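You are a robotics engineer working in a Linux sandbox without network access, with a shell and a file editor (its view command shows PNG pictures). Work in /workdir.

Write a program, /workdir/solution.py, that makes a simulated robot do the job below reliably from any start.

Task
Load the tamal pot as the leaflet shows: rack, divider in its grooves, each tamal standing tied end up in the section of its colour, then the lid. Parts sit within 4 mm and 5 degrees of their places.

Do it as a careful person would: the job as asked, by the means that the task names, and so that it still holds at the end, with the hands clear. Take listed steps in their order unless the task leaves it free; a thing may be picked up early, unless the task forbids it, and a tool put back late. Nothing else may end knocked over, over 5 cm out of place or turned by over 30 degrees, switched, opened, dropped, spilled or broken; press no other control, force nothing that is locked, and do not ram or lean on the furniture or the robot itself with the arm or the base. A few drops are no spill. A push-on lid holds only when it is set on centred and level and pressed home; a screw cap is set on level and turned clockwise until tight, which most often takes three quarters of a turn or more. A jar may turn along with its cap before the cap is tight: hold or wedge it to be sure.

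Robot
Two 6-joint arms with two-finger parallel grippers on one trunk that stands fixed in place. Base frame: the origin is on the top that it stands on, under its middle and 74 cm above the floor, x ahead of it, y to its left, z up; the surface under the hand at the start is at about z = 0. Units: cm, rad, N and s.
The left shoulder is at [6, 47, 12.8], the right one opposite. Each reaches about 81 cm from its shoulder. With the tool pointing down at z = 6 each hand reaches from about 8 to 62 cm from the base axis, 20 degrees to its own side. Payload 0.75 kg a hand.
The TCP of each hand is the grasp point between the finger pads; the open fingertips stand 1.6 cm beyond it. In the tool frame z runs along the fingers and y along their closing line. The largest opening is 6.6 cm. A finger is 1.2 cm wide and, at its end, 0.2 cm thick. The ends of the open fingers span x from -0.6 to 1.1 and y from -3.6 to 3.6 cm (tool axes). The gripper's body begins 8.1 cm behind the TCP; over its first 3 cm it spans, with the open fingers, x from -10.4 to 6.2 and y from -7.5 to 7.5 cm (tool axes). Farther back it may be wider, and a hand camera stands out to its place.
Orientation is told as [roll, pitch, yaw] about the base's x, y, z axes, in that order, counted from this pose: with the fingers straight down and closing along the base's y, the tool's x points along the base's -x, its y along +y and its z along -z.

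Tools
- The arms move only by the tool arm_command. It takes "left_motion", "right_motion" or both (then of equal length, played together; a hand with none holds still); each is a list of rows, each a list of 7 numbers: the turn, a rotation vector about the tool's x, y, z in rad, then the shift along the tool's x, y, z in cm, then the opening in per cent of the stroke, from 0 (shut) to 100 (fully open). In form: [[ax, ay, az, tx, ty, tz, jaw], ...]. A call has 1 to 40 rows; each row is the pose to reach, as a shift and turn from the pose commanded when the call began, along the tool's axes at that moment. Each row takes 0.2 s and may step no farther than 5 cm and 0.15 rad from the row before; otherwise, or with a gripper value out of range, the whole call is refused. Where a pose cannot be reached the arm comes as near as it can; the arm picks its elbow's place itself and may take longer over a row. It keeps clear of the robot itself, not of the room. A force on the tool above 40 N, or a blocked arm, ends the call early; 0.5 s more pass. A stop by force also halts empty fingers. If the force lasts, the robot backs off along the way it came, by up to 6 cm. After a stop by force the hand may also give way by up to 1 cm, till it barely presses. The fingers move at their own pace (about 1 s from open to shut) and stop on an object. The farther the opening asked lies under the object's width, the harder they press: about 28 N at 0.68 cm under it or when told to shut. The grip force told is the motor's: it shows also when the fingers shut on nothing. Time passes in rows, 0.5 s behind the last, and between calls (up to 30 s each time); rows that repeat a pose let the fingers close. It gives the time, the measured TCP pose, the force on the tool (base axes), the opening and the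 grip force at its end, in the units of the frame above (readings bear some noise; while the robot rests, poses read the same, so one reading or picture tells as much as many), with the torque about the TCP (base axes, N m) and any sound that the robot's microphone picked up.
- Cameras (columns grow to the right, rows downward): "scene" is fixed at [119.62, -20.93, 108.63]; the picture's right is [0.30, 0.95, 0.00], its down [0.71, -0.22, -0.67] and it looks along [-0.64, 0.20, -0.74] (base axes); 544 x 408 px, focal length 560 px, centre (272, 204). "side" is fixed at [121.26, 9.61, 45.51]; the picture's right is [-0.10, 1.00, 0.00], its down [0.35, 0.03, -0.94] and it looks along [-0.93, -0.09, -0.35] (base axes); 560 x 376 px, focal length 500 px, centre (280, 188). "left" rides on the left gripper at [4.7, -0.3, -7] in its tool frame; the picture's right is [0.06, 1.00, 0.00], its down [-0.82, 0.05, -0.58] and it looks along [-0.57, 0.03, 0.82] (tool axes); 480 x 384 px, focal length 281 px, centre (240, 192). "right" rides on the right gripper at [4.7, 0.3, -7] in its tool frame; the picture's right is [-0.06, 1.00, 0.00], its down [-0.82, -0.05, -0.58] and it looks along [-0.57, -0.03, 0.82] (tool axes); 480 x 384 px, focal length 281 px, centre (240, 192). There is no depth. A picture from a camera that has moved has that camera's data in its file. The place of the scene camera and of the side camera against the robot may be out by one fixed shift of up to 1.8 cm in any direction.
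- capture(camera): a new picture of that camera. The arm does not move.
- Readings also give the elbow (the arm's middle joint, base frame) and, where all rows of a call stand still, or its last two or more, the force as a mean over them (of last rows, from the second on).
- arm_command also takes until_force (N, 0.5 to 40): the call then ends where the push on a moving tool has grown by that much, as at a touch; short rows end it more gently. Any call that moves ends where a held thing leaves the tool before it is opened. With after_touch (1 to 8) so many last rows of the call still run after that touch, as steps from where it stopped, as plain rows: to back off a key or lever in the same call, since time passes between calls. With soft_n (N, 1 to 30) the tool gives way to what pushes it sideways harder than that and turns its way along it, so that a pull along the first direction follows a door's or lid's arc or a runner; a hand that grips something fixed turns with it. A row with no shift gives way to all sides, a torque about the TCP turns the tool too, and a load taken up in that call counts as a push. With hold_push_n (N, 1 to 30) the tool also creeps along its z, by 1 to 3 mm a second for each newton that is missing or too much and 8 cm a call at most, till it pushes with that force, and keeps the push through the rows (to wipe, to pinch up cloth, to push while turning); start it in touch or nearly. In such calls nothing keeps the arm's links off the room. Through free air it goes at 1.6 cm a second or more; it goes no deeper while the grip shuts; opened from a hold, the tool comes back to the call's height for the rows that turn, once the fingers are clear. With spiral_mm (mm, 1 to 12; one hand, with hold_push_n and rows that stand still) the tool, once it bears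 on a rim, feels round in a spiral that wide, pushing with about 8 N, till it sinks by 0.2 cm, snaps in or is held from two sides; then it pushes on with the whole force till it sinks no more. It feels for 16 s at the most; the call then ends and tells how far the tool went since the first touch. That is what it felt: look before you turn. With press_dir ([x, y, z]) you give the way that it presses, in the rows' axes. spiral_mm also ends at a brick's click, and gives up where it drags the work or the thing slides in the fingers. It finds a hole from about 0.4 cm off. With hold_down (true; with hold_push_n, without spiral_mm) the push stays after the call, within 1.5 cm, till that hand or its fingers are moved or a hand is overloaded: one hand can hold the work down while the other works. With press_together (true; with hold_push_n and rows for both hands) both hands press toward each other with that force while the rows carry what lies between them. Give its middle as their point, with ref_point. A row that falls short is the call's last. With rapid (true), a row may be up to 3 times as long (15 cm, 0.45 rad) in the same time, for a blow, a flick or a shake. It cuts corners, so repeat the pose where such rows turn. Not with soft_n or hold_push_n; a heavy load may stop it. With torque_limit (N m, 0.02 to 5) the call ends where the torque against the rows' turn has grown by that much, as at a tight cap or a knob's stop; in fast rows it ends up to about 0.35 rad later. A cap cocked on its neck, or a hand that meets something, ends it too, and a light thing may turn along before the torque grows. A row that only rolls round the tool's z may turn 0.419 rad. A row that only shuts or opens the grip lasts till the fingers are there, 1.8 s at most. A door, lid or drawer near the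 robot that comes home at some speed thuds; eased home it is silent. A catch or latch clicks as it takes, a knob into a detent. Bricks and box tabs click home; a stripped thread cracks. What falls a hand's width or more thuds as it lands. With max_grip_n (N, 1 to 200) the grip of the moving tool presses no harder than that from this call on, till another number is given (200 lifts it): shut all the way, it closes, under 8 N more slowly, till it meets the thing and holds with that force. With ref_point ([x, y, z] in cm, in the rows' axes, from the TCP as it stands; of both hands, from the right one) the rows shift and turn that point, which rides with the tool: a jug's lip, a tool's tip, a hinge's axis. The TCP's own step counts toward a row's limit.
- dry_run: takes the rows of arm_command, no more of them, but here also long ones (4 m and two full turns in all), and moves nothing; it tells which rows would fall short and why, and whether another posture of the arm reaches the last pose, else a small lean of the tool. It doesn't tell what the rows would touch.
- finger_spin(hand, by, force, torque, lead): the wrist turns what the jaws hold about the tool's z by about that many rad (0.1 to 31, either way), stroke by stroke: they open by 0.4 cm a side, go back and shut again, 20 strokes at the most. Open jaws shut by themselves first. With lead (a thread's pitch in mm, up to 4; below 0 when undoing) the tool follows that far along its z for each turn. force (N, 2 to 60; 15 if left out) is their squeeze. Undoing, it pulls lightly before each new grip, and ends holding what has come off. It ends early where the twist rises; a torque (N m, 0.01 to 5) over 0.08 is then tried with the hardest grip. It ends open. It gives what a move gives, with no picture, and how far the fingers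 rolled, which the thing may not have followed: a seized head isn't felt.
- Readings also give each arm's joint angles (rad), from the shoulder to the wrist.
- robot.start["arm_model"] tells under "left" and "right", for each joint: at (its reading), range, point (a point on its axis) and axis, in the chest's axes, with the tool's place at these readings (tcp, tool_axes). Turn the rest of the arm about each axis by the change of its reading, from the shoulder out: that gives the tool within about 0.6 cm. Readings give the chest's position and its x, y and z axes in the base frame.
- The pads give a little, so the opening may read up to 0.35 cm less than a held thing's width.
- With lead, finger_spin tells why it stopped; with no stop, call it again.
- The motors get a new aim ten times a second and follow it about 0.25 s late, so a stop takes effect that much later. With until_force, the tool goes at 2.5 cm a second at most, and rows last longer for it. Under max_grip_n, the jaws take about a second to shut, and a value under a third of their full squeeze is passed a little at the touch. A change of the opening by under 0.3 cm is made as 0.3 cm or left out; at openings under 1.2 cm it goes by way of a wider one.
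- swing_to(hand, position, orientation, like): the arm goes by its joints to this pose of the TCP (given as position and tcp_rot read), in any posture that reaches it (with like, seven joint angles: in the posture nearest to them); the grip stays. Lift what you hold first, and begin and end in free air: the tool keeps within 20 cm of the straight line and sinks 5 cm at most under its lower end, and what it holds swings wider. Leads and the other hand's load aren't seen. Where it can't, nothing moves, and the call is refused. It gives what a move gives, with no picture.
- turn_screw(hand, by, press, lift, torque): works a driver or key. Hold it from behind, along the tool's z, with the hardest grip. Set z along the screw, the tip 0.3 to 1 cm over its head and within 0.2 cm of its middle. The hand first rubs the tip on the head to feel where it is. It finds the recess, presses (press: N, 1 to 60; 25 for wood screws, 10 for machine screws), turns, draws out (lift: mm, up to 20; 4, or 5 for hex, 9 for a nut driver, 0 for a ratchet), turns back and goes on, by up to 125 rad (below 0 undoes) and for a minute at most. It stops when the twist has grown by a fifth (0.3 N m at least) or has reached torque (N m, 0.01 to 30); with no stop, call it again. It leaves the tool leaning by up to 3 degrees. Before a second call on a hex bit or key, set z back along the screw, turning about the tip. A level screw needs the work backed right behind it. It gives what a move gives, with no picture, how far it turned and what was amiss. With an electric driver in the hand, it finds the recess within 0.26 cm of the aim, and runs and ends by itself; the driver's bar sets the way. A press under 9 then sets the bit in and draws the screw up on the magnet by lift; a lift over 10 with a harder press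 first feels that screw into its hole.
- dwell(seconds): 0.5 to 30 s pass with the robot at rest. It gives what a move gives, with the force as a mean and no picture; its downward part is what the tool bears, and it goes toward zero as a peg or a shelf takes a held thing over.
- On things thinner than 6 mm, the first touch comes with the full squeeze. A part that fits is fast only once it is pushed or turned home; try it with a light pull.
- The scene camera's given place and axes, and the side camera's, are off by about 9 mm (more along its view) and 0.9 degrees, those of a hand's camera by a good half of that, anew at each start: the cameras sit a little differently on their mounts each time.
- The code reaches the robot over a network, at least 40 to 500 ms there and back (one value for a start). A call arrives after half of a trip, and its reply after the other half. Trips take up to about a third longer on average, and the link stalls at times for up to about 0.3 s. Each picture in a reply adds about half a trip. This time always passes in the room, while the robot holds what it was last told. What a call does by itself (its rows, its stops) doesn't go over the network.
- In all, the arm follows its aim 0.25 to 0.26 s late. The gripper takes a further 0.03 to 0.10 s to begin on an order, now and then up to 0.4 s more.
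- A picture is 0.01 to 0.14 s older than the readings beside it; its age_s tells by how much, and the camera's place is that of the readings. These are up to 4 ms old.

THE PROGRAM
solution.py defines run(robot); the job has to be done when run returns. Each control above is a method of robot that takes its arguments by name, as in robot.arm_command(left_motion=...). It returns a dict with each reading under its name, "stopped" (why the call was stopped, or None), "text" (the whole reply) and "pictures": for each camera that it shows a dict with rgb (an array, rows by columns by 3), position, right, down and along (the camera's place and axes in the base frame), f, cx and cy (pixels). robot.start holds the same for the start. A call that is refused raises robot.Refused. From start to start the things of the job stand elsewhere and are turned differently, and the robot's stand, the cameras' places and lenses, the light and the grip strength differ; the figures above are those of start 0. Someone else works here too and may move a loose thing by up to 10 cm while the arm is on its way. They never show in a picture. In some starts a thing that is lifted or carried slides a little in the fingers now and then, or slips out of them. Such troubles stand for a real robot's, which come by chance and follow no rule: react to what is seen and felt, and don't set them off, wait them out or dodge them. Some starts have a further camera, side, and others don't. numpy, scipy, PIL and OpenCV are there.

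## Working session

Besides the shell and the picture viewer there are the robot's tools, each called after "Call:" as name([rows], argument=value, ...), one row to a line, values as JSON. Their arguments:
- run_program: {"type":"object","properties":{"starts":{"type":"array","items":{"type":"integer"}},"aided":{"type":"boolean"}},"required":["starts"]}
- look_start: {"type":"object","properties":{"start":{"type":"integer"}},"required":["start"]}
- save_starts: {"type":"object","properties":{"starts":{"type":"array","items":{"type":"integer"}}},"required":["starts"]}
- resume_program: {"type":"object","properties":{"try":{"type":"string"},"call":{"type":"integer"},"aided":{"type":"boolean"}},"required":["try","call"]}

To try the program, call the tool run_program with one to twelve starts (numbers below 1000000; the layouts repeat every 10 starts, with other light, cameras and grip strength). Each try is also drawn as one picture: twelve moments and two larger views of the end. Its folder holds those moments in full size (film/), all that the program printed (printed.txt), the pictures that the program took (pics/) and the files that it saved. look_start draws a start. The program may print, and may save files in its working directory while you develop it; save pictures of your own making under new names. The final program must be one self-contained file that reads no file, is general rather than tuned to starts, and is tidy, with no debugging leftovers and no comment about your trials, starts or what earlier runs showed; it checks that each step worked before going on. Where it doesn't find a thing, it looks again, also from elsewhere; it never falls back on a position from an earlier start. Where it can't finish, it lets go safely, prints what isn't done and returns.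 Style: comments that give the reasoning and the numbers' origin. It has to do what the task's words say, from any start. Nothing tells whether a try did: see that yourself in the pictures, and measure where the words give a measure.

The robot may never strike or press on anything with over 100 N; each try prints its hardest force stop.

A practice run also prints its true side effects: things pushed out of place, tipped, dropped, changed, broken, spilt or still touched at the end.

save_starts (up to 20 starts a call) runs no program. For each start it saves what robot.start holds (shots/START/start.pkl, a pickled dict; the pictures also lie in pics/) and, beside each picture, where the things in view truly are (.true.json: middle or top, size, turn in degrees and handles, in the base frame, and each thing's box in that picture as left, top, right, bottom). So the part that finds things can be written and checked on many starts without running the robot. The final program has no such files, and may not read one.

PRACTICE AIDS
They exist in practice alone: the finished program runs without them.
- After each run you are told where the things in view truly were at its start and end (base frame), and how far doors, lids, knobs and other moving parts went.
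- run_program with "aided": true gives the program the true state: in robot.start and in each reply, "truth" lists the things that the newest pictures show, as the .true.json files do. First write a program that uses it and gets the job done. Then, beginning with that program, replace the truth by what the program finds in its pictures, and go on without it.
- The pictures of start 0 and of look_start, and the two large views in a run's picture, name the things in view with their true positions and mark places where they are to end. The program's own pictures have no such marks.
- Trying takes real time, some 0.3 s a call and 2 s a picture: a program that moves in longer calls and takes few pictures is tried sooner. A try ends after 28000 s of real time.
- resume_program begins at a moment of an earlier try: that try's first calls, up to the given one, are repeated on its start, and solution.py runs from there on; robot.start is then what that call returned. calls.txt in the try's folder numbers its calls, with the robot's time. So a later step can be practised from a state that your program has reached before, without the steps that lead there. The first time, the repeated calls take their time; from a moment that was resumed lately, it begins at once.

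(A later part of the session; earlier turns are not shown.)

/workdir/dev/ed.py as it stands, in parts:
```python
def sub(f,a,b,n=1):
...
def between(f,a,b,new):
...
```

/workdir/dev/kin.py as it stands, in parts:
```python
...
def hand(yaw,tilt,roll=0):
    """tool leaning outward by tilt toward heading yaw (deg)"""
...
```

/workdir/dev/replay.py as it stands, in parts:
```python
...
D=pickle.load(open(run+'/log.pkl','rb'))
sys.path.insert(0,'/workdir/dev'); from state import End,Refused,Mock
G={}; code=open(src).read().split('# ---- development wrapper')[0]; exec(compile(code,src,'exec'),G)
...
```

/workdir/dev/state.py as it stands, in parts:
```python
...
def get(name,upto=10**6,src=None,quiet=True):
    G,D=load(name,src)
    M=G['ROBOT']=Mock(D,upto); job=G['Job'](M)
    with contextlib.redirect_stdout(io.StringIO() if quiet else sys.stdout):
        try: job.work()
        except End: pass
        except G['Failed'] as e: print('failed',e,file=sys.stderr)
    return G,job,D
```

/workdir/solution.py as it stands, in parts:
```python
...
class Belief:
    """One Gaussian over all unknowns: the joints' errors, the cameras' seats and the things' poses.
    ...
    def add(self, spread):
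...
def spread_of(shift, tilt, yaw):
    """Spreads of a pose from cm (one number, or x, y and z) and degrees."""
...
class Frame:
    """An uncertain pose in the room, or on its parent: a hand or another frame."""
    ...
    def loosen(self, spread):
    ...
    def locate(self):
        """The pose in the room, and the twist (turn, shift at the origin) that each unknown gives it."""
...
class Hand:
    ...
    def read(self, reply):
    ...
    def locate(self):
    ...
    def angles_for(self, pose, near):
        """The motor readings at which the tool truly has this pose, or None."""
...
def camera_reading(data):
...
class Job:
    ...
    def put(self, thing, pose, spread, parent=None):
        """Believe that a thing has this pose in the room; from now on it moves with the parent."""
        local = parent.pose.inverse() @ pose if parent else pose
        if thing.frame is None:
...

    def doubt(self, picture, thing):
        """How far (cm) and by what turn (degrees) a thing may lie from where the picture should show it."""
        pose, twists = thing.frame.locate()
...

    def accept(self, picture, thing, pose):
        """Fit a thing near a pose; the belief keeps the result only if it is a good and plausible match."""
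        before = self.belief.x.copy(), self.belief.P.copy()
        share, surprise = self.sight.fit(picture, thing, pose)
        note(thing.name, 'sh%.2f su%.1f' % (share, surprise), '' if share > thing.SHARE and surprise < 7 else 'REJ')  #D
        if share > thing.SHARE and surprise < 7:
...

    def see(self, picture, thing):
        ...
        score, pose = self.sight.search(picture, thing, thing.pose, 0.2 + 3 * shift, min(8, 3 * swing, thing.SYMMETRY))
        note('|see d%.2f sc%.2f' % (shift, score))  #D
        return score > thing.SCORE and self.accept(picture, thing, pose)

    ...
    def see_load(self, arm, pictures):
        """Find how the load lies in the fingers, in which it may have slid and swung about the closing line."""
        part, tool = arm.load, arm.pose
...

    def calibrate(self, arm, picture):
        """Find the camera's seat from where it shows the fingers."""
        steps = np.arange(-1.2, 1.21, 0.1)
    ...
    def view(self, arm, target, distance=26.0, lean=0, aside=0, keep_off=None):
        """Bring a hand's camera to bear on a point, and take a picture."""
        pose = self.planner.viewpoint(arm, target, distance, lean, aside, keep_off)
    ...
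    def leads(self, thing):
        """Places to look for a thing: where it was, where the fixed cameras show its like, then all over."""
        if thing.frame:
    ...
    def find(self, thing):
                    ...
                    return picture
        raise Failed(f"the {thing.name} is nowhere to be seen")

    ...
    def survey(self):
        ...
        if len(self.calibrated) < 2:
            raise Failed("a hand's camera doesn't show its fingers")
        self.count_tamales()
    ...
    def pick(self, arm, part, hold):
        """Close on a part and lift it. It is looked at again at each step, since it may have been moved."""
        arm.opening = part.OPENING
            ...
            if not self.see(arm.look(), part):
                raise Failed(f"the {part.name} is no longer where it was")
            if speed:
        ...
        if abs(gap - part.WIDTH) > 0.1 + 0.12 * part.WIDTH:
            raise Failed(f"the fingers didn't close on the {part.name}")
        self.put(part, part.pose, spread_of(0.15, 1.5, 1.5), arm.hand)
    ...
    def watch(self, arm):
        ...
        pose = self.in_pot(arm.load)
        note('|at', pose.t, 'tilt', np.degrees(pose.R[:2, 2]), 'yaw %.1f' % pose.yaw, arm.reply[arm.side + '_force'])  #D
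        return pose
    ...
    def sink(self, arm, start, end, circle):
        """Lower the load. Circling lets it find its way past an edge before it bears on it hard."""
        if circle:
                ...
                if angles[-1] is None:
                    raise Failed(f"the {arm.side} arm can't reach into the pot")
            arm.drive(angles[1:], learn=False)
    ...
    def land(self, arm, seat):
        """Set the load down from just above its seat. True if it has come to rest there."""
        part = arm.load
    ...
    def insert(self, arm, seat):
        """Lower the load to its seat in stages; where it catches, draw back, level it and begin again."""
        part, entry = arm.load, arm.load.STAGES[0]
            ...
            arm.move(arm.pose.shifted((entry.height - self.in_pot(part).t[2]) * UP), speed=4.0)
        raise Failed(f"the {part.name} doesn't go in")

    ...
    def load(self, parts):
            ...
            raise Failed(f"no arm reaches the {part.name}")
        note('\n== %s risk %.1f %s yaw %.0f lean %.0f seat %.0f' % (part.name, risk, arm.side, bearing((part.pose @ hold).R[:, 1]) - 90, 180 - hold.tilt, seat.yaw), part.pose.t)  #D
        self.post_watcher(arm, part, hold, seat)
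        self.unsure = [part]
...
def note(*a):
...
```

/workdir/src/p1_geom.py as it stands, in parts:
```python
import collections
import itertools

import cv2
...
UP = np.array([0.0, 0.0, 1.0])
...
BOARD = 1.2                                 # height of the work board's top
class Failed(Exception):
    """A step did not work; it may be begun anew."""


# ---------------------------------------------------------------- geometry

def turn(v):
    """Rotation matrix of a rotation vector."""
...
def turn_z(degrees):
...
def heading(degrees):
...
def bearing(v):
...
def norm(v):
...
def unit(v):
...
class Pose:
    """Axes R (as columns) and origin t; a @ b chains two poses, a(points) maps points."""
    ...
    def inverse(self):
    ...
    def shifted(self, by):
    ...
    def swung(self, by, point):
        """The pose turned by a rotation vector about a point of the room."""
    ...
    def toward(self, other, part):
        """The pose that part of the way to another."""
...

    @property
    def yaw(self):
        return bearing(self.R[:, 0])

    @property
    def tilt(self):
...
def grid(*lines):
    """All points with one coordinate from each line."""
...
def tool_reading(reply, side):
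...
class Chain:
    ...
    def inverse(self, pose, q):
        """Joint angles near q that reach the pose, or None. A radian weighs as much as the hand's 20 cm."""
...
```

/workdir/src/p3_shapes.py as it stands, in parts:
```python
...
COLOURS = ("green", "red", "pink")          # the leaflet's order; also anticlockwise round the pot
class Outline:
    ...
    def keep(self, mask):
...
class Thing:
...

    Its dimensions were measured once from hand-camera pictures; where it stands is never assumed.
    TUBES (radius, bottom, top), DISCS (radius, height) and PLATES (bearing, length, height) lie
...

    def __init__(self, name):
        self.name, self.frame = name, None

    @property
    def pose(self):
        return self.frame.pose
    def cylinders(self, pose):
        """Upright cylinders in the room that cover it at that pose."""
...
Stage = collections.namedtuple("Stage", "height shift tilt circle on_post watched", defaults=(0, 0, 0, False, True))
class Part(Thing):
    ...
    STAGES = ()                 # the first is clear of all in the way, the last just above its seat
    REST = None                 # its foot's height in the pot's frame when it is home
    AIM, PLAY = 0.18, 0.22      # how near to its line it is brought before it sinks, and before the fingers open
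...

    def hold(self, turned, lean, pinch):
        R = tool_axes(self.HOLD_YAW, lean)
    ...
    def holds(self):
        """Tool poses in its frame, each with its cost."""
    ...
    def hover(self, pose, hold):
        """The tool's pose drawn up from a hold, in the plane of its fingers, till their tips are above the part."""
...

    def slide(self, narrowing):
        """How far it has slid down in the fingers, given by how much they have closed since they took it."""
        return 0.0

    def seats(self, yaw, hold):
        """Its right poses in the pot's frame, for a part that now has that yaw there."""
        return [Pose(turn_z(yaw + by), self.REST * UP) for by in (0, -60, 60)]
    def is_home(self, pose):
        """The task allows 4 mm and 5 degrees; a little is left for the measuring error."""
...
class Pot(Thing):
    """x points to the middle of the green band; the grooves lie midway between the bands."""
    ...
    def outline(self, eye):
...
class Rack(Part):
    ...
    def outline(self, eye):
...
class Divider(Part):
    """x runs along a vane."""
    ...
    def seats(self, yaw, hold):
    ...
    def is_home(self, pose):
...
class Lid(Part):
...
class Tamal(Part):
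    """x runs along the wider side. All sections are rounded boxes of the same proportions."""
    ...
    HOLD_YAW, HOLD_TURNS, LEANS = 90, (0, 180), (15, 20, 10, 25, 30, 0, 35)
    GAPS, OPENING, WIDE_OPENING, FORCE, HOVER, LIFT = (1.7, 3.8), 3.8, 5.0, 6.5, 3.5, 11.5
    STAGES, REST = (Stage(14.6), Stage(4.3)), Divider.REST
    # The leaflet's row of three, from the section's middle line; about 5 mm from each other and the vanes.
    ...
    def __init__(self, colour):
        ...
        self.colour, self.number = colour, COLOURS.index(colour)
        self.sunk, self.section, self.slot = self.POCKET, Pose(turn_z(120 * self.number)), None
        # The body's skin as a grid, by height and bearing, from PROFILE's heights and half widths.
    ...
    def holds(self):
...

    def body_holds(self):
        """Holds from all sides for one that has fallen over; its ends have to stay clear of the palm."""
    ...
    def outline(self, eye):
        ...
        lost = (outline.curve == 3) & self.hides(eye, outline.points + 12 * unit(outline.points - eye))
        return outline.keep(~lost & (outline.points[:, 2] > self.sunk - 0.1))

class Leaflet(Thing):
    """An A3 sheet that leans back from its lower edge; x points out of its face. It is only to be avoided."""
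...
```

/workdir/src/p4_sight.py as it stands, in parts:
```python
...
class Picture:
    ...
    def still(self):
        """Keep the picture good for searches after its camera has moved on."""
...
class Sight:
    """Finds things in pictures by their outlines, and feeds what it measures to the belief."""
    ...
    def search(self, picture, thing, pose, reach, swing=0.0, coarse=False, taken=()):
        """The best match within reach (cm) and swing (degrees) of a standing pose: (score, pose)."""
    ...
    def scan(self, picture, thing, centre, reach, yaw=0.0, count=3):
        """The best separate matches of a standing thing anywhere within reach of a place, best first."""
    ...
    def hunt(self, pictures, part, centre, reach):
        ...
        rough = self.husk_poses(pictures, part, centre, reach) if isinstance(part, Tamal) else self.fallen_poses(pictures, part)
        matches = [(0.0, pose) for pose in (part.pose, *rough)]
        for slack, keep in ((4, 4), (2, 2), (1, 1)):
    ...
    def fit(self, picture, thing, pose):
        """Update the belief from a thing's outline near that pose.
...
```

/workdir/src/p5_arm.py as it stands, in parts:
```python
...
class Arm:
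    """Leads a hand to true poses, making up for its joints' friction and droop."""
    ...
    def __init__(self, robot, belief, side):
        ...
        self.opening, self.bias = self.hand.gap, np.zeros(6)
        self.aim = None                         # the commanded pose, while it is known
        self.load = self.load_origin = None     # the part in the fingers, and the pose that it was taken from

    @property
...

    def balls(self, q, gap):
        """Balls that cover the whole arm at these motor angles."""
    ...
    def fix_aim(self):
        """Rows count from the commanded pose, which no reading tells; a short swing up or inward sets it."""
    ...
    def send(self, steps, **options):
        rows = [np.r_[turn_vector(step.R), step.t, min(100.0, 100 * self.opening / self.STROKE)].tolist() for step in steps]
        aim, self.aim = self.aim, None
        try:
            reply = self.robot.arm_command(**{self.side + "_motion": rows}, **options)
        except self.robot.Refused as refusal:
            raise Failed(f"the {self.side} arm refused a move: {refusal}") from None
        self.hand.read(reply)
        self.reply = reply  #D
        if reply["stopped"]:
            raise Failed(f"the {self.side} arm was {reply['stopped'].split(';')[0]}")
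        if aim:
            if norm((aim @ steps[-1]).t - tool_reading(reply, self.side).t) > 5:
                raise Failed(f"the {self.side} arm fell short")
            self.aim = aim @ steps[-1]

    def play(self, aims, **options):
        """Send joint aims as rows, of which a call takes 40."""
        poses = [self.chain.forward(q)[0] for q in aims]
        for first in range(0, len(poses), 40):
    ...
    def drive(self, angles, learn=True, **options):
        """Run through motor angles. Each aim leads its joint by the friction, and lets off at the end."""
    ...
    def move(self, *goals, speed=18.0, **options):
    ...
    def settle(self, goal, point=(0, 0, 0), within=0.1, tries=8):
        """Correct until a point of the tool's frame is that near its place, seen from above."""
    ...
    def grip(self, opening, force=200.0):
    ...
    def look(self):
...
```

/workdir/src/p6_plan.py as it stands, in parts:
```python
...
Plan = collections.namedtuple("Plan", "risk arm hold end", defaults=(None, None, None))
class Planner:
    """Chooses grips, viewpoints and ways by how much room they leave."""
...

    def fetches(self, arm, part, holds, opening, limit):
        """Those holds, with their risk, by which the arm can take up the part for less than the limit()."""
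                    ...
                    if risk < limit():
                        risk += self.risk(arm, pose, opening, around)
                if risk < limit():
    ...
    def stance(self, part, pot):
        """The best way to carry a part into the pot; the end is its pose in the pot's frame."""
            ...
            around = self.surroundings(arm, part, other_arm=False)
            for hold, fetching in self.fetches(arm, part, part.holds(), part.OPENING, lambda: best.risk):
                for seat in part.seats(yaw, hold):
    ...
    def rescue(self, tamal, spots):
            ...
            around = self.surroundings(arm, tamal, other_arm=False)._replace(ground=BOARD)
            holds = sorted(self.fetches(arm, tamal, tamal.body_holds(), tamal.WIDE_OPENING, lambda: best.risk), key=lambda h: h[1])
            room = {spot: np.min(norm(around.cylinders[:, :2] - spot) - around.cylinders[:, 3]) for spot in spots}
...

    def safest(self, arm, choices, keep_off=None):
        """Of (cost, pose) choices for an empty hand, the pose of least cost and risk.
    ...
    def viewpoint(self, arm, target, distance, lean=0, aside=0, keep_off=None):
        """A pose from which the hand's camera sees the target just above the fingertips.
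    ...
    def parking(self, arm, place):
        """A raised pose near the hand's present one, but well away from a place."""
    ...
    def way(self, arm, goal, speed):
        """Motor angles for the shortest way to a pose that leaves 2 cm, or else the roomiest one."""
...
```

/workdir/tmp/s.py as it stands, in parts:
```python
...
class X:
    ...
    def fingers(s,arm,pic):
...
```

```bash
cd /workdir && cat > tmp/e.py <<'EOF'
import sys; sys.path.insert(0,'/workdir/dev')
from ed import *
sub('p1_geom.py','import collections\n','import collections\nimport contextlib\n')
sub('p1_geom.py','''    """A step did not work; it may be begun anew."""
''','''    """A step did not work; it may be begun anew."""


class Missing(Exception):
    """A thing has been looked for everywhere in vain."""
''')
f='p3_shapes.py'
between(f,'    def slide(self, narrowing):\n        """How far','    def seats(self, yaw, hold):\n        """Its right','''    def opening(self, hold):
        return self.OPENING

''')
between(f,'    def body_holds(self):','    def seats(self, yaw, hold):\n        """The fingers open','''    def rescue_holds(self):
        """Holds from all sides, with the fingertips well past its axis; its ends have to stay clear of the palm."""
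        for turned, lean, height in itertools.product(range(0, 180, 45), range(-165, 181, 15), (8.25, 6.5, 4.5, 2.0)):
            for roll in (0, 180):
                hold = self.hold(turned, lean, height * UP) @ Pose(t=(0.45, 0, 0.45)) @ Pose(turn_z(roll)) @ Pose(t=(-0.45, 0, 0))
                if hold.inverse()([0 * UP, self.HEIGHT * UP])[:, 2].min() > -4.8:
                    yield hold, 1.0 * (turned > 0) + abs(height - 6) / 2

    def opening(self, hold):
        """The body is wider than the shoulder."""
        return self.OPENING if hold(self.PAD)[2] > 7.5 else self.OPENING + 1.2

''')
sub(f,'''        for turned, lean, height in itertools.product(range(0, 180, 45), range(-165, 181, 15), (8.25, 6.5, 4.5, 2.0)):
            for roll in (0, 180):
                hold = self.hold(turned, lean, height * UP) @ Pose(t=(0.45, 0, 0.45)) @ Pose(turn_z(roll)) @ Pose(t=(-0.45, 0, 0))
                if hold.inverse()([0 * UP, self.HEIGHT * UP])[:, 2].min() > -4.8:
                    yield hold, 1.0 * (turned > 0) + abs(height - 6) / 2
''','''        for turned, lean, height in itertools.product(range(0, 360, 45), range(-165, 181, 15), (8.25, 6.5, 4.5, 2.0)):
            hold = self.hold(turned, lean, height * UP) @ Pose(t=0.45 * UP)
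            if hold.inverse()([0 * UP, self.HEIGHT * UP])[:, 2].min() > -4.8:
                yield hold, 1.0 * (turned % 180 > 0) + abs(height - 6) / 2
''')
sub(f,'GAPS, OPENING, WIDE_OPENING, FORCE, HOVER, LIFT = (1.7, 3.8), 3.8, 5.0, 6.5, 3.5, 11.5','GAPS, OPENING, FORCE, HOVER, LIFT = (1.7, 3.8), 3.8, 6.5, 3.5, 11.5')
sub(f,'self.sunk, self.section, self.slot = self.POCKET, Pose(turn_z(120 * self.number)), None','self.section, self.slot = Pose(turn_z(120 * self.number)), None')
sub(f,"        return outline.keep(~lost & (outline.points[:, 2] > self.sunk - 0.1))","""        # Unless it is in a hand or in the pot, the tray may hide its foot.
        return outline.keep(~lost & (bool(self.frame and self.frame.parent) | (outline.points[:, 2] > self.POCKET)))""")
sub(f,'''    def hold(self, turned, lean, pinch):''','''    def __init__(self, name):
        super().__init__(name)
        self.origin = None      # the pose that it was last taken from

    def hold(self, turned, lean, pinch):''')
sub('p4_sight.py','(part.pose, *rough)','(part.pose, part.origin, *rough) if pose')
f='p5_arm.py'
sub(f,'''        self.aim = None                         # the commanded pose, while it is known
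        self.load = self.load_origin = None     # the part in the fingers, and the pose that it was taken from
''','''        self.aim = None                     # the commanded pose
        self.load = self.load_gap = None    # the part that the fingers closed on, and their gap then
''')
sub(f,'''    def balls(self, q, gap):''','''    @property
    def holding(self):
        return bool(self.load) and self.hand.gap > self.load_gap / 2

    def balls(self, q, gap):''')
between(f,'        aim, self.aim = self.aim, None','    def play(self','''        try:
            reply = self.robot.arm_command(**{self.side + "_motion": rows}, **options)
        except self.robot.Refused as refusal:
            trouble = f"refused: {refusal}"
        else:
            self.hand.read(reply)
            self.reply = reply  #D
            self.aim = self.aim @ steps[-1]
            short = norm(self.aim.t - tool_reading(reply, self.side).t) > 5
            trouble = reply["stopped"] or short and "left short of its aim"
        if trouble:
            self.fix_aim()
            raise Failed(f"the {self.side} arm was {trouble.split(';')[0]}")

''')
f='p6_plan.py'
sub(f,'def fetches(self, arm, part, holds, opening, limit):','def fetches(self, arm, part, holds, limit):')
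sub(f,'risk += self.risk(arm, pose, opening, around)','risk += self.risk(arm, pose, part.opening(hold), around)')
sub(f,'part.holds(), part.OPENING, lambda','part.holds(), lambda')
between(f,'            holds = sorted(self.fetches(arm, tamal','    def safest','''            holds = sorted(self.fetches(arm, tamal, tamal.rescue_holds(), lambda: best.risk), key=lambda hold: hold[1])
            for tip, (hold, fetching), spot in itertools.product((0, 1, -1), holds[:30], spots):
                lying = abs(tip)
                room = np.min(norm(around.cylinders[:, :2] - spot) - around.cylinders[:, 3]) - 4 - 3 * lying
                attitude = Pose(turn(tip * np.pi / 2 * hold.R[:, 1]), 1.5 * lying * UP) @ Pose(t=-5 * lying * UP)
                for yaw in range(0, 360, 30) if room > 0 and (attitude @ hold).R[2, 2] < 0.1 else ():
                    end, risk = Pose(turn_z(yaw), (*spot, BOARD)) @ attitude, fetching + 12 * lying + 3 * np.exp(-room)
                    for rise in (0, tamal.LIFT):
                        if risk < best.risk:
                            risk += self.risk(arm, (end @ hold).shifted(rise * UP), tamal.opening(hold), around)
                    if risk < best.risk:
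                        best = Plan(risk, arm, hold, end)
        return best

''')
EOF
python3 tmp/e.py
cat > src/p7_job.py <<'EOF'


# ---------------------------------------------------------------- looking

class Scout:
    """Keeps the belief true to the room, and moves the empty hands to look where it has to."""
    WORK_AREA = (np.array([30.0, 0.0, 0.0]), 55.0)      # middle and radius of all that either arm reaches
    VIEWS = ((0, 0), (0, 50), (-25, 0), (0, -50))       # lean and heading; at a lean of -25 the camera looks straight down

    def __init__(self, robot):
        self.robot, self.belief, self.things = robot, Belief(), []
        self.arms = [Arm(robot, self.belief, side) for side in ("left", "right")]
        self.sight, self.planner = Sight(self.belief, self.things, self.arms), Planner(self.things, self.arms)
        self.cameras = {name: Frame(self.belief, camera_reading(data), spread_of(1.5, 0.8, 0.8))
                        for name, data in robot.start["pictures"].items() if name in ("scene", "side")}
        self.pot, self.leaflet = Pot("pot"), Leaflet("leaflet")
        self.rack, self.divider, self.lid = Rack("rack"), Divider("divider"), Lid("lid")
        self.large = (self.pot, self.rack, self.divider, self.lid, self.leaflet)
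        self.tamales = [Tamal(colour) for colour in COLOURS for _ in range(3)]
        self.calibrated = set()
        self.sure = set()       # things that a hand's camera has found, and that have been left alone since

    def other(self, arm):
        return self.arms[arm is self.arms[0]]

    def nearest_arm(self, place):
        return min(self.arms, key=lambda arm: norm(place - arm.chain.shoulder))

    def in_pot(self, part):
        return self.pot.pose.inverse() @ part.pose

    def over_pot(self, place):
        return self.pot in self.things and norm((place - self.pot.pose.t)[:2]) < Pot.BEAD + 0.5

    def put(self, thing, pose, spread, parent=None):
        """Believe that a thing has this pose in the room; from now on it moves with the parent."""
        local = parent.pose.inverse() @ pose if parent else pose
        if thing.frame is None:
            thing.frame = Frame(self.belief, local, spread, parent)
        thing.frame.seat(local, spread, parent)
        if thing not in self.things:
            self.things.append(thing)

    def lose(self, thing):
        """No longer count on a thing's pose, which is kept only as a place to begin the search."""
        self.put(thing, thing.pose, spread_of(1, 1, 1))
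        self.things.remove(thing)
        self.sure.discard(thing)

    # ------------------------------------------------------------ in one picture

    def doubt(self, picture, thing):
        """How far (cm) and by what turn (degrees) a thing may lie from where the picture should show it."""
        pose, twists = thing.frame.locate()
        twists = twists - picture.camera.locate()[1]
        shifts = twists[3:] + np.cross(twists[:3].T, pose(6 * UP)).T
        P = self.belief.P
        return np.sqrt(np.linalg.eigvalsh(shifts @ P @ shifts.T)[-1]), np.degrees(np.sqrt(twists[2] @ P @ twists[2]))

    def accept(self, picture, thing, pose):
        """Fit a thing near a pose; the belief keeps the result only if it is a good and plausible match."""
        before = self.belief.x.copy(), self.belief.P.copy()
        share, surprise = self.sight.fit(picture, thing, pose)
        note(thing.name, 'sh%.2f su%.1f' % (share, surprise), '' if share > thing.SHARE and surprise < 7 else 'REJ')  #D
        if share > thing.SHARE and surprise < 7:
            return True
        self.belief.x, self.belief.P = before
        return False

    def see(self, picture, thing):
        """Refine a thing's pose. False if the picture doesn't show it where it is believed to be."""
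        shift, swing = self.doubt(picture, thing)
        score, pose = self.sight.search(picture, thing, thing.pose, 0.2 + 3 * shift, min(8, 3 * swing, thing.SYMMETRY))
        note('|see d%.2f sc%.2f' % (shift, score), '' if score > thing.SCORE else thing.name + ' NO')  #D
        return score > thing.SCORE and self.accept(picture, thing, pose)

    def discover(self, picture, thing, centre, reach, least=0.0):
        """Look for a standing thing anywhere within reach of a place; the match has to score that much at least."""
        yaw = thing.pose.yaw if thing.frame else 0.0
        for score, pose in self.sight.scan(picture, thing, centre, reach, yaw):
            note('|disc', thing.name, 'sc%.2f' % score, pose.t[:2])  #D
            if score < max(least, thing.SCORE + 0.1):
                break
            before = thing.frame and (thing.pose, thing.frame.parent, thing in self.things)
            self.put(thing, pose, spread_of([4, 4, 0.03], 0.1, 10 if thing.SYMMETRY else 0.1))
            if self.accept(picture, thing, pose):
                return True
            if before:
                self.put(thing, before[0], spread_of([0.5, 0.5, 0.1], 0.5, 2), before[1])
            if not (before and before[2]):
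                self.things.remove(thing)
        return False

    def see_load(self, arm, pictures):
        """Find how the load lies in the fingers, in which it may have slid and swung about the closing line."""
        part, tool = arm.load, arm.pose
        closing, angles = tool.R[:, 1], np.arange(-14, 14.1, 1.0)
        shifts = grid(np.arange(-1.2, 1.21, 0.1), np.arange(-2.4, 0.81, 0.1)) @ [np.cross(closing, UP), UP]
        poses = [part.pose.swung(closing * angle, tool(part.PAD)) for angle in np.radians(angles)]
        score, pose = self.sight.best(pictures, part, poses, shifts, 1, 0.06 * (norm(shifts) + 0.15 * np.abs(angles)[:, None]))
        change = tool.inverse() @ pose @ part.frame.local.inverse()
        moved = norm(change(part.PAD) - part.PAD) + 0.15 * change.tilt
        note('|load sc%.2f ang%.0f' % (score, change.tilt), change(part.PAD) - part.PAD)  #D
        if score < part.SCORE:
            return False
        slide, swing = 0.06 + moved / 2, np.radians(0.6 + 3 * moved)
        part.frame.loosen([slide, 0.02, slide, 0.003, swing, 0.003])
        guess, seen = tool.inverse() @ pose, False
        for picture in pictures:
            seen |= self.accept(picture, part, part.pose if seen else arm.pose @ guess)
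        return seen

    def calibrate(self, arm, picture):
        """Find the camera's seat from where it shows the fingers."""
        shifts = grid(*[np.arange(-1.2, 1.21, 0.1)] * 3)
        scores = self.sight.scores(picture, arm.fingers, arm.pose, shifts, 1)
        if self.accept(picture, arm.fingers, arm.pose.shifted(shifts[scores >= 0.97 * scores.max()].mean(axis=0))):
            self.calibrated.add(arm)

    # ------------------------------------------------------------ from several places

    def travel(self, arm, goal):
        arm.drive(self.planner.way(arm, goal, 12.0 if arm.load else 20.0))

    def make_way(self, arm, place):
        if norm((arm.pose.t - place)[:2]) < 20:
            self.travel(arm, self.planner.parking(arm, place))

    def fixed_picture(self, name):
        return Picture(self.robot.capture(camera=name)["pictures"][name], self.cameras[name])

    def view(self, arm, target, distance=26.0, lean=0, aside=0, keep_off=None):
        """Bring a hand's camera to bear on a point, and take a picture."""
        arm.opening = arm.STROKE
        self.travel(arm, self.planner.viewpoint(arm, target, distance, lean, aside, keep_off))
        picture = arm.look()
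        if arm not in self.calibrated:
            self.calibrate(arm, picture)
        return picture

    def views(self, place):
        """Pictures of a place from several sides, as far as they can be had."""
        arm = self.nearest_arm(place)
        target = self.pot.pose(9 * UP) if self.over_pot(place) else place * [1, 1, 0] + (BOARD + 4) * UP
        with contextlib.suppress(Failed):
            self.make_way(self.other(arm), place)
        for lean, aside in self.VIEWS:
            with contextlib.suppress(Failed):
                yield self.view(arm, target, 26, lean, aside)

    def leads(self, thing):
        """Places to look for a thing: where it was, where the fixed cameras show its like, then all over."""
        if thing.frame:
            yield thing.pose(thing.HEIGHT / 2 * UP)
        if isinstance(thing, Part) and thing.origin:
            yield from (thing.origin.t, self.pot.pose.t)
        for name in self.cameras:
            for _, pose in self.sight.scan(self.fixed_picture(name), thing, *self.WORK_AREA)[:2]:
                yield pose.t
        yield from grid((8, 30, 52), (-22, 0, 22), [BOARD])

    def hunt(self, pictures, part, place):
        """Look for a part that may have fallen into any attitude."""
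        score, pose = self.sight.hunt(pictures, part, place, 16)
        note('|hunt', part.name, 'sc%.2f' % score, pose.t, 'axis', pose.R[:, 2])  #D
        if score < part.SCORE + 0.05:
            return False
        if isinstance(part, Tamal) and pose.tilt < 8:
            # It can't rest at so small a tilt, and its turn hardly shows.
            pose = Pose(turn_z((part.origin or part.pose).yaw), pose(6 * UP) - 6 * UP)
        inside = self.over_pot(pose(part.HEIGHT / 2 * UP))
        self.put(part, pose, spread_of(0.25, 2, 5), self.pot.frame if inside else None)
        return True

    def find(self, thing):
        """Make sure of a thing's pose with a hand's camera."""
        may_have_fallen = isinstance(thing, Part) and thing.frame
        # One picture doesn't tell whether a tamal stands in the tray, on it or beside the board.
        needs_hunt = may_have_fallen and isinstance(thing, Tamal)
        if needs_hunt:
            self.lose(thing)
        for place in self.leads(thing):
            stills = []
            for picture in self.views(place):
                if not needs_hunt and (thing in self.things and self.see(picture, thing) or self.discover(picture, thing, place, 15)):
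                    self.sure.add(thing)
                    return
                # Things that are known nearby tell just where the camera was.
                for near in sorted(self.sure, key=lambda near: norm(near.pose.t - place))[:3]:
                    self.see(picture, near)
                stills.append(picture.still())
            if may_have_fallen and len(stills) > 1 and self.hunt(stills, thing, place):
                self.sure.add(thing)
                return
        raise Missing(f"the {thing.name} is nowhere to be seen")

    def glance(self):
        """Keep track from afar of the large things outside the pot, since someone may move them."""
        picture = self.fixed_picture("scene")
        for thing in self.large:
            if thing not in self.things:
                self.discover(picture, thing, *self.WORK_AREA)
            elif not thing.frame.parent:
                score = self.sight.search(picture, thing, thing.pose, 1.0)[0]
                note('|glance', thing.name, '%.2f' % score)  #D
                if score < 0.5 and self.discover(picture, thing, thing.pose.t, 12, score + 0.15):
                    self.sure.discard(thing)

    # ------------------------------------------------------------ getting to know the place

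    def begin(self):
        """Find the large things roughly, from afar."""
        pictures = [Picture(self.robot.start["pictures"][name], camera) for name, camera in self.cameras.items()]
        for thing in self.large:
            any(self.discover(picture, thing, *self.WORK_AREA) for picture in pictures)
        for arm in self.arms:
            arm.fix_aim()

    def survey(self):
        """Calibrate each arm on the pot, and count the tamales."""
        self.find(self.pot)
        for arm in sorted(self.arms, key=lambda arm: norm(self.pot.pose.t - arm.pose.t)):
            for distance, lean, aside in ((24, 0, 0), (30, 20, 35), (32, 30, -10)):
                if not self.see(self.view(arm, self.pot.pose.t + 9 * UP, distance, lean, aside), self.pot):
                    self.find(self.pot)
        if len(self.calibrated) < 2:
            raise Failed("a hand's camera doesn't show its fingers")
        while missing := [tamal for tamal in self.tamales if tamal not in self.things]:
            first = max(missing, key=lambda tamal: tamal.colour == "red")     # red is the surest from afar
            self.find(first)
            for aside in (-25, 25):
                known = [tamal for tamal in self.tamales if tamal in self.things]
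                centre = np.mean([tamal.pose.t for tamal in known], axis=0)
                picture = self.view(self.nearest_arm(centre), centre + 5 * UP, aside=aside)
                for tamal in self.tamales:
                    if not (tamal in known and self.see(picture, tamal)):
                        self.discover(picture, tamal, centre, 15)
        self.square_tamales(picture)

    def square_tamales(self, picture):
        """Take the tamales' turn from the tray's rows; their nearly round outlines only tell the wider side."""
        steps = np.array([a.pose.t - b.pose.t for a, b in itertools.combinations(self.tamales, 2)])
        steps = steps[norm(steps) < 1.25 * np.sort(norm(steps))[5]]
        row = np.degrees(np.angle(np.sum((steps[:, 0] + 1j * steps[:, 1]) ** 4))) / 4
        yaw = max((row, row + 90), key=lambda yaw: sum(
            self.sight.search(picture, tamal, Pose(turn_z(yaw), tamal.pose.t), 0.2)[0] for tamal in self.tamales))
        note('|yaw', yaw)  #D
        for tamal in self.tamales:
            self.put(tamal, Pose(turn_z(yaw), tamal.pose.t), spread_of([0.4, 0.4, 0.03], 0.3, 1.5))
        for tamal in self.tamales:
            self.see(picture, tamal)
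            # The tray is part of the board; its pockets lie 6.5 cm apart.
            self.planner.fixtures.append((*tamal.pose.t[:2], BOARD + Tamal.POCKET, 4.7))
        self.sure.update(self.tamales)
EOF
cat > src/p8_job.py <<'EOF'


# ---------------------------------------------------------------- the job

class Job(Scout):
    PATIENCE = 14       # steps in a row that bring no part home

    def __init__(self, robot):
        super().__init__(robot)
        self.batches = [[self.rack], [self.divider], *(self.tamales[k:k + 3] for k in (0, 3, 6)), [self.lid]]
        self.done, self.surveyed = set(), False
        self.stirred = False    # whether the tamales in the pot need another look

    # ------------------------------------------------------------ taking and letting go

    def post_watcher(self, arm, part, hold, end, target):
        """A load hides its goal from its own hand's camera, so the other hand watches from the side."""
        poses = [(pose @ hold).shifted(rise * UP) for pose in (part.pose, end) for rise in (0, max(part.LIFT, 8))]
        angles = [q for q in map(arm.reach, poses) if q is not None] + [arm.hand.q]
        keep_off = np.vstack([arm.balls(q, part.OPENING) for q in angles] + [(*target + 7 * UP, 9)])
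        return self.view(self.other(arm), target, 30, 30, 0, keep_off)

    def pick(self, arm, part, hold):
        """Close on a part and lift it. It is looked at again at each step, since it may have been moved."""
        arm.opening = part.opening(hold)
        self.travel(arm, part.hover(part.pose, hold))
        self.sure.discard(part)
        if not self.see(arm.look(), part):
            raise Failed(f"the {part.name} is no longer where it was")
        arm.settle(part.hover(part.pose, hold), part.PAD, 0.25)
        arm.move(part.pose @ hold, speed=6.0)
        self.see(arm.look(), part)
        arm.settle(part.pose @ hold, part.PAD, 0.13, 5)
        gap = arm.grip(0.0, part.FORCE)
        note('|gap', gap)  #D
        if not part.GAPS[0] < gap < part.GAPS[1]:
            raise Failed(f"the fingers didn't close on the {part.name}")
        arm.load, arm.load_gap, part.origin = part, gap, part.pose
        self.put(part, part.pose, spread_of(0.15, 1.5, 1.5), arm.hand)
        pinch = part.frame.local.inverse()(part.PAD)
        arm.move(arm.pose.shifted(part.LIFT * UP), speed=7.0)
        self.check_load(arm, [arm.look()])
        if norm(part.frame.local(pinch) - part.PAD) > 0.9:
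            raise Failed(f"the {part.name} has slid too far to be carried")

    def check_load(self, arm, pictures):
        """A tamal may be hard to see down in the pot, but it keeps the fingers apart."""
        part = arm.load
        note('|gap', arm.hand.gap)  #D
        if not arm.holding:
            raise Failed(f"the {part.name} has slipped out")
        if not self.see_load(arm, pictures) and not isinstance(part, Tamal):
            raise Failed(f"the {part.name} isn't seen in the fingers")

    def carrying(self, arm, pose):
        """The tool's pose that gives the load this pose."""
        return pose @ arm.load.frame.local.inverse()

    def let_go(self, arm, pose, parent=None):
        """Open, and draw the fingers up off the load, which comes to rest at that pose."""
        part, arm.load = arm.load, None
        self.put(part, pose, spread_of([0.2, 0.2, 0.1], 1, 2), parent)
        arm.grip(max(part.OPENING, arm.hand.gap + 1.15))
        arm.move(part.hover(pose, pose.inverse() @ arm.pose), speed=6.0)

    def set_down(self, arm, pose):
        """Bring the load to rest at a pose where nothing is in its way."""
        part = arm.load
        self.see_load(arm, [arm.look()])
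        if norm((part.pose.t - pose.t)[:2]) > 1.5:
            self.travel(arm, self.carrying(arm, pose).shifted(part.LIFT * UP))
            self.see_load(arm, [arm.look()])
        for height in (2.5, -0.1):
            if part.pose.t[2] > pose.t[2] + height:
                self.see(self.other(arm).look(), part)
                arm.settle(self.carrying(arm, pose).shifted((part.pose.t[2] - pose.t[2]) * UP), part.frame.local.t, 0.25, 2)
                arm.move(self.carrying(arm, pose).shifted(height * UP), speed=4.0, learn=False)
        self.let_go(arm, pose, self.pot.frame if self.over_pot(pose.t) else None)

    def free(self, arm):
        """Leave the hand empty, open and raised, whatever has gone wrong. A load goes back where it came from."""
        if arm.holding:
            with contextlib.suppress(Failed):
                self.set_down(arm, arm.load.origin)
        if arm.holding:
            with contextlib.suppress(Failed):
                arm.move(arm.pose.shifted((BOARD - arm.load.pose.t[2]) * UP), speed=3.0, learn=False, until_force=10)
        if arm.load:
            self.lose(arm.load)
            arm.load = None
        with contextlib.suppress(Failed):
            if arm.opening == 0:
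                arm.grip(max(Tamal.OPENING, arm.hand.gap + 1.15))
            if arm.pose.t[2] < 16:
                arm.move(arm.pose.shifted(5 * UP), speed=6.0)

    # ------------------------------------------------------------ into the pot; poses are in the pot's frame

    def watch(self, arm, entering=False):
        """Look at the load and the pot from both hands. Gives the load's pose."""
        pictures = [self.other(arm).look(), arm.look()]
        self.pot.frame.loosen(spread_of([0.03, 0.03, 0], 0, 0.2))
        if not any([self.see(picture, self.pot) for picture in pictures]) and entering:
            self.sure.discard(self.pot)
            raise Failed("the pot is no longer where it was")
        if arm.load is self.divider:
            self.rack.frame.loosen(spread_of([0.08, 0.08, 0], 0.2, 0.5))
            for picture in pictures:
                self.see(picture, self.rack)
        self.check_load(arm, pictures)
        pose = self.in_pot(arm.load)
        note('|at', pose.t, 'tilt', np.degrees(pose.R[:2, 2]), 'yaw %.1f' % pose.yaw, arm.reply[arm.side + '_force'])  #D
        return pose

    def loading(self, arm, pose):
        return self.carrying(arm, self.pot.pose @ pose)

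    def staged(self, arm, seat, stage):
        """The load's pose at the end of a stage."""
        outward = -unit(seat.R @ arm.load.frame.local.inverse().t * [1, 1, 0])
        place = self.in_pot(self.rack)(Rack.HEIGHT * UP) if stage.on_post else seat.t
        return Pose(turn(np.cross(UP, outward) * np.radians(stage.tilt)) @ seat.R,
                    place * [1, 1, 0] + stage.shift * outward + stage.height * UP)

    def sink(self, arm, start, end, circle):
        """Lower the load. Circling lets it find its way past an edge before it bears on it hard."""
        if circle:
            count, angles = int((start.t[2] - end.t[2]) / 0.05), [arm.hand.q]
            for k in range(1, count + 1):
                pose = start.toward(end, k / count).shifted(circle * min(1, k / 3, (count - k) / 3) * heading(55 * k))
                angles.append(arm.hand.angles_for(self.loading(arm, pose), angles[-1]))
                if angles[-1] is None:
                    raise Failed(f"the {arm.side} arm can't reach into the pot")
            arm.drive(angles[1:], learn=False)
            return
        # The arm gives 7 N for each cm that it is held up, so a long way down needs a guard.
        guard = dict(until_force=18) if start.t[2] - end.t[2] > 3 else {}
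        for _ in range(3):
            arm.move(self.loading(arm, end), speed=5.0, learn=False, **guard)
            if abs(self.in_pot(arm.load).t[2] - end.t[2]) < 0.25:
                return

    def land(self, arm, seat):
        """Set the load down from just above its seat. True if it has come to rest there."""
        part = arm.load
        arm.settle(self.loading(arm, self.staged(arm, seat, part.STAGES[-1])), part.frame.local.t, part.PLAY, 3)
        for _ in range(2):
            for _ in range(5):
                arm.move(self.loading(arm, seat), speed=3.0, learn=False)
                miss = self.in_pot(part).t - seat.t
                note('|land', miss)  #D
                if miss[2] < 0.15 and norm(miss[:2]) < part.PLAY:
                    break
            pose = self.watch(arm)
            if pose.t[2] > part.REST + 0.4 or pose.tilt > 4:
                return False
            if norm((pose.t - seat.t)[:2]) < part.PLAY + 0.06:
                break
        return True

    def insert(self, arm, seat):
        """Lower the load to its seat in stages; where it catches, draw back, level it and begin again."""
        part, entry = arm.load, arm.load.STAGES[0]
        self.travel(arm, self.loading(arm, self.staged(arm, seat, entry)))
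        for attempt in range(part.ATTEMPTS):
            self.watch(arm, entering=True)
            start = self.staged(arm, seat, entry)
            arm.settle(self.loading(arm, start), part.frame.local.t, part.AIM)
            for stage in part.STAGES[1:]:
                end = self.staged(arm, seat, stage)
                note('|to', end.t)  #D
                self.sink(arm, start, end, stage.circle * (1 + attempt / 10))
                pose, start = self.watch(arm) if stage.watched else self.in_pot(part), end
                if pose.t[2] > stage.height + 0.4 or (end.inverse() @ pose).tilt > 3:
                    break
            else:
                if self.land(arm, seat):
                    return
            note('|CAUGHT')  #D
            arm.move(arm.pose.shifted((entry.height - self.in_pot(part).t[2]) * UP), speed=4.0)
        raise Failed(f"the {part.name} doesn't go in")

    # ------------------------------------------------------------ the steps

    def load(self, part, plan):
        """Bring a part home, and see that it sits right once the fingers are off it."""
        _, arm, hold, seat = plan
        note('\n== %s risk %.1f %s yaw %.0f lean %.0f seat %.0f' % (part.name, plan.risk, arm.side, bearing((part.pose @ hold).R[:, 1]) - 90, 180 - hold.tilt, seat.yaw), part.pose.t)  #D
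        if not self.see(self.post_watcher(arm, part, hold, self.pot.pose @ seat, self.pot.pose(12 * UP)), self.pot):
            self.sure.discard(self.pot)
            raise Failed("the pot is no longer where it was")
        self.pick(arm, part, hold)
        self.stirred = part in self.tamales
        self.insert(arm, seat)
        pose = self.in_pot(part)
        self.let_go(arm, self.pot.pose @ Pose(turn_z(pose.yaw), (*pose.t[:2], part.REST)), self.pot.frame)
        seen = [self.see(picture, part) for picture in (self.other(arm).look(), arm.look())]
        pose = self.in_pot(part)
        note('|home', pose.t, 'tilt', np.degrees(pose.R[:2, 2]), 'yaw %.1f' % pose.yaw)  #D
        if not any(seen) or not part.is_home(pose):
            raise Failed(f"the {part.name} isn't seen to sit right")
        self.done.add(part)
        self.stirred = part in self.tamales and self.done.issuperset(self.tamales)

    def rescue(self, tamal):
        """Stand a tamal that can't go straight into the pot on a free spot of the board. False if it can't be had."""
        # The board has no hollows, so what lies between two things' places is on it.
        places = [self.pot.pose.t] + [(part.origin or part.pose).t for part in (self.rack, self.divider, self.lid) if part.frame]
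        spots = [(a + b)[:2] / 2 for a, b in itertools.combinations_with_replacement(places, 2)]
        risk, arm, hold, end = self.planner.rescue(tamal, spots)
        if arm:
            note('\n== RESCUE %s risk %.1f %s lean %.0f at %.1f tool' % (tamal.name, risk, arm.side, 180 - hold.tilt, hold(tamal.PAD)[2]), (tamal.pose @ hold).R[:, 2], 'end', end.t, end.tilt, (end @ hold).R[:, 2])  #D
            self.post_watcher(arm, tamal, hold, end, end.t + 5 * UP)
            self.pick(arm, tamal, hold)
            self.set_down(arm, end)
        return bool(arm)

    def inspect(self):
        """See that the tamales in the pot still stand in their places; any other is to be done again."""
        unseen = self.done.intersection(self.tamales)
        for picture in self.views(self.pot.pose.t) if unseen else ():
            self.see(picture, self.pot)
            for tamal in [tamal for tamal in self.tamales if tamal in unseen]:
                tamal.frame.loosen(spread_of([0.1, 0.1, 0], 1, 0))
                if self.see(picture, tamal) and tamal.is_home(self.in_pot(tamal)):
                    unseen.remove(tamal)
            if not unseen:
                break
        self.done -= unseen
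        self.sure -= unseen
        self.stirred = False

    def allot_slots(self, batch):
        """Fill a row from far to near, so that the hand never passes low over the earlier ones."""
        section = self.pot.pose @ batch[0].section
        free = [slot for slot in Tamal.SLOTS if slot not in [tamal.slot for tamal in self.done.intersection(batch)]]
        for tamal in set(batch) - self.done:
            shoulder = self.nearest_arm(tamal.pose.t).chain.shoulder
            if tamal.frame.parent:
                tamal.slot = min(free, key=lambda slot: norm(section((*slot, 0)) - tamal.pose.t))
            else:
                tamal.slot = max(free, key=lambda slot: norm(section((*slot, 0)) - shoulder))

    def step(self):
        """Do the next thing that the leaflet's order and the present state call for."""
        if not self.surveyed:
            self.survey()
            self.surveyed = True
        self.glance()
        batch = next(batch for batch in self.batches if not self.done.issuperset(batch))
        waiting = [part for part in batch if part not in self.done]
        for thing in (self.pot, *waiting):
            if thing not in self.sure:
                self.find(thing)
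        tamales = batch[0] in self.tamales
        if tamales:
            self.allot_slots(batch)
        for part in waiting:
            if part.is_home(self.in_pot(part)):
                self.done.add(part)
                return
        strays = [part for part in waiting if tamales and (part.frame.parent or part.pose.tilt > 20)]
        if any(self.rescue(tamal) for tamal in strays):
            return
        if self.stirred:
            self.inspect()
            return
        plans = {part: self.planner.stance(part, self.pot) for part in waiting if part not in strays}
        part = min(plans, key=lambda part: plans[part].risk, default=None)
        if part and plans[part].arm:
            self.load(part, plans[part])
        elif not (tamales and any(self.rescue(tamal) for tamal in plans)):
            self.sure -= set(waiting)
            raise Failed(f"no arm can take the {waiting[0].name}")

    def work(self):
        idle = most = 0
        while self.lid not in self.done and idle < self.PATIENCE:
            try:
                self.step()
            except Failed as trouble:
                note('\nTROUBLE')  #D
                print(f"Beginning anew: {trouble}.")
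                for arm in self.arms:
                    self.free(arm)
            idle = 0 if len(self.done) > most else idle + 1
            most = max(most, len(self.done))

    def finish(self):
        """Take the hands away, and tell how far the job has got."""
        for arm in self.arms:
            self.free(arm)
            with contextlib.suppress(Failed):
                self.make_way(arm, self.pot.pose.t if self.pot.frame else self.WORK_AREA[0])
        undone = [part.name for batch in self.batches for part in batch if part not in self.done]
        print("Not in place: " + ", ".join(undone) + "." if undone else "The pot is loaded and closed.")


def run(robot):
    job = Job(robot)
    job.begin()
    try:
        job.work()
    except Missing as missing:
        print(f"Giving up: {missing}.")
    job.finish()
EOF
git -C /workdir status >/dev/null 2>&1; mv src/p7_job.py src/p7_scout.py
python3 - <<'EOF'
import sys; sys.path.insert(0,'/workdir/dev')
from ed import *
sub('p3_shapes.py',"    REST = None                 # its foot's","    ATTEMPTS = 10               # at going through them, before it is put back\n    REST = None                 # its foot's")
sub('p3_shapes.py',"STAGES, REST = (Stage(14.6), Stage(4.3)), Divider.REST","STAGES, ATTEMPTS, REST = (Stage(14.6), Stage(4.3)), 2, Divider.REST")
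sub('/workdir/dev/state.py','try: job.work()','try:\n            if hasattr(job,"begin"): job.begin()\n            job.work()')
EOF
./mk.sh && python3 -m pyflakes solution.py 2>&1 | head; python3 -c "import ast;ast.parse(open('solution.py').read())"; python3 --version; W=400 dev/pr.sh 018_start0 385 440 | cut -c1-330; grep -n "job\.\|Job" dev/replay.py
```

```text
python3.13: No module named pyflakes
Python 3.13.15
387 |see d0.15 sc0.50 sh0.51 su1.5 
389 |gap 3.1 STOP 391 stopped in row 21 (right hand): the held thing left the tool; the commanded pose is now the measured one

TROUBLE the right arm was stopped in row 21 (right hand): the held thing left the tool

394 |disc lid sc0.73 [ 47.18 -16.46] sh0.95 su0.8 
== lid risk 0.4 right yaw 25 lean 25 seat 161 [ 47.06 -16.37 1.2 ] 
398 |see d0.23 sc0.58 sh0.69 su0.5 
401 |see d0.11 sc0.48 sh0.60 su1.0 
403 |gap 3.07 
407 |see d0.28 sc0.00 |load sc0.53 ang-1 [ 0. -0. 0.1] sh0.84 su0.7 sh0.69 su0.9 |at [ 0.04 -0.03 14.59] tilt [ 0.56 -0.75] yaw 161.0 [-1.2, -3.3, -3.1] 
408 |to [ 0. 0. 12.2] 
411 |see d0.13 sc0.00 |load sc0.53 ang1 [ 0. -0. 0.] sh0.90 su0.4 sh0.66 su0.6 |at [-0.14 -0.02 12.28] tilt [-0.01 0.07] yaw 160.7 [-0.5, -1.6, -3.5] 
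412 |land [-0.44 -0.17 0.78] 
413 |land [-0.34 -0.19 0.69] 
414 |land [-0.27 -0.18 0.63] 
415 |land [-0.26 -0.2 0.61] 
416 |land [-0.26 -0.2 0.61] 
418 |see d0.11 sc0.00 |load sc0.52 ang-1 [ 0. -0. 0.] sh0.85 su2.9 sh0.52 su0.7 |at [-0.54 -0.26 11.04] tilt [2.85 0.19] yaw 160.9 [-0.6, -1.1, 1.1] |CAUGHT 
421 |see d0.14 sc0.00 |load sc0.53 ang0 [ 0. -0. 0.1] sh0.81 su0.9 sh0.59 su1.4 |at [-0.75 -0.4 15.14] tilt [3.43 0.65] yaw 161.0 [-0.8, -1.2, -1.4] 
423 |to [ 0. 0. 12.2] 
427 |see d0.15 sc0.00 |load sc0.55 ang0 [ 0. -0. 0.] sh0.86 su0.5 sh0.67 su1.3 |at [-0.22 -0.15 12.37] tilt [0.24 0.26] yaw 161.1 [-0.3, 2.4, 0.4] 
429 |land [-0.03 -0.01 0.09] 
431 REJ |see d0.12 sc0.00 |load sc0.53 ang0 [ 0. -0. 0.] sh0.85 su0.8 sh0.61 su1.1 |at [-0.03 -0.04 10.48] tilt [-0.08 -0.1 ] yaw 160.8 [-0.1, -1.6, -1.3] 
435 |see d0.23 sc0.69 sh0.92 su1.3 |see d0.13 sc0.59 sh0.70 su1.4 |home [-0.01 0.03 10.47] tilt [-0.16 -0.39] yaw 160.8 calls 435 cpu 109
```

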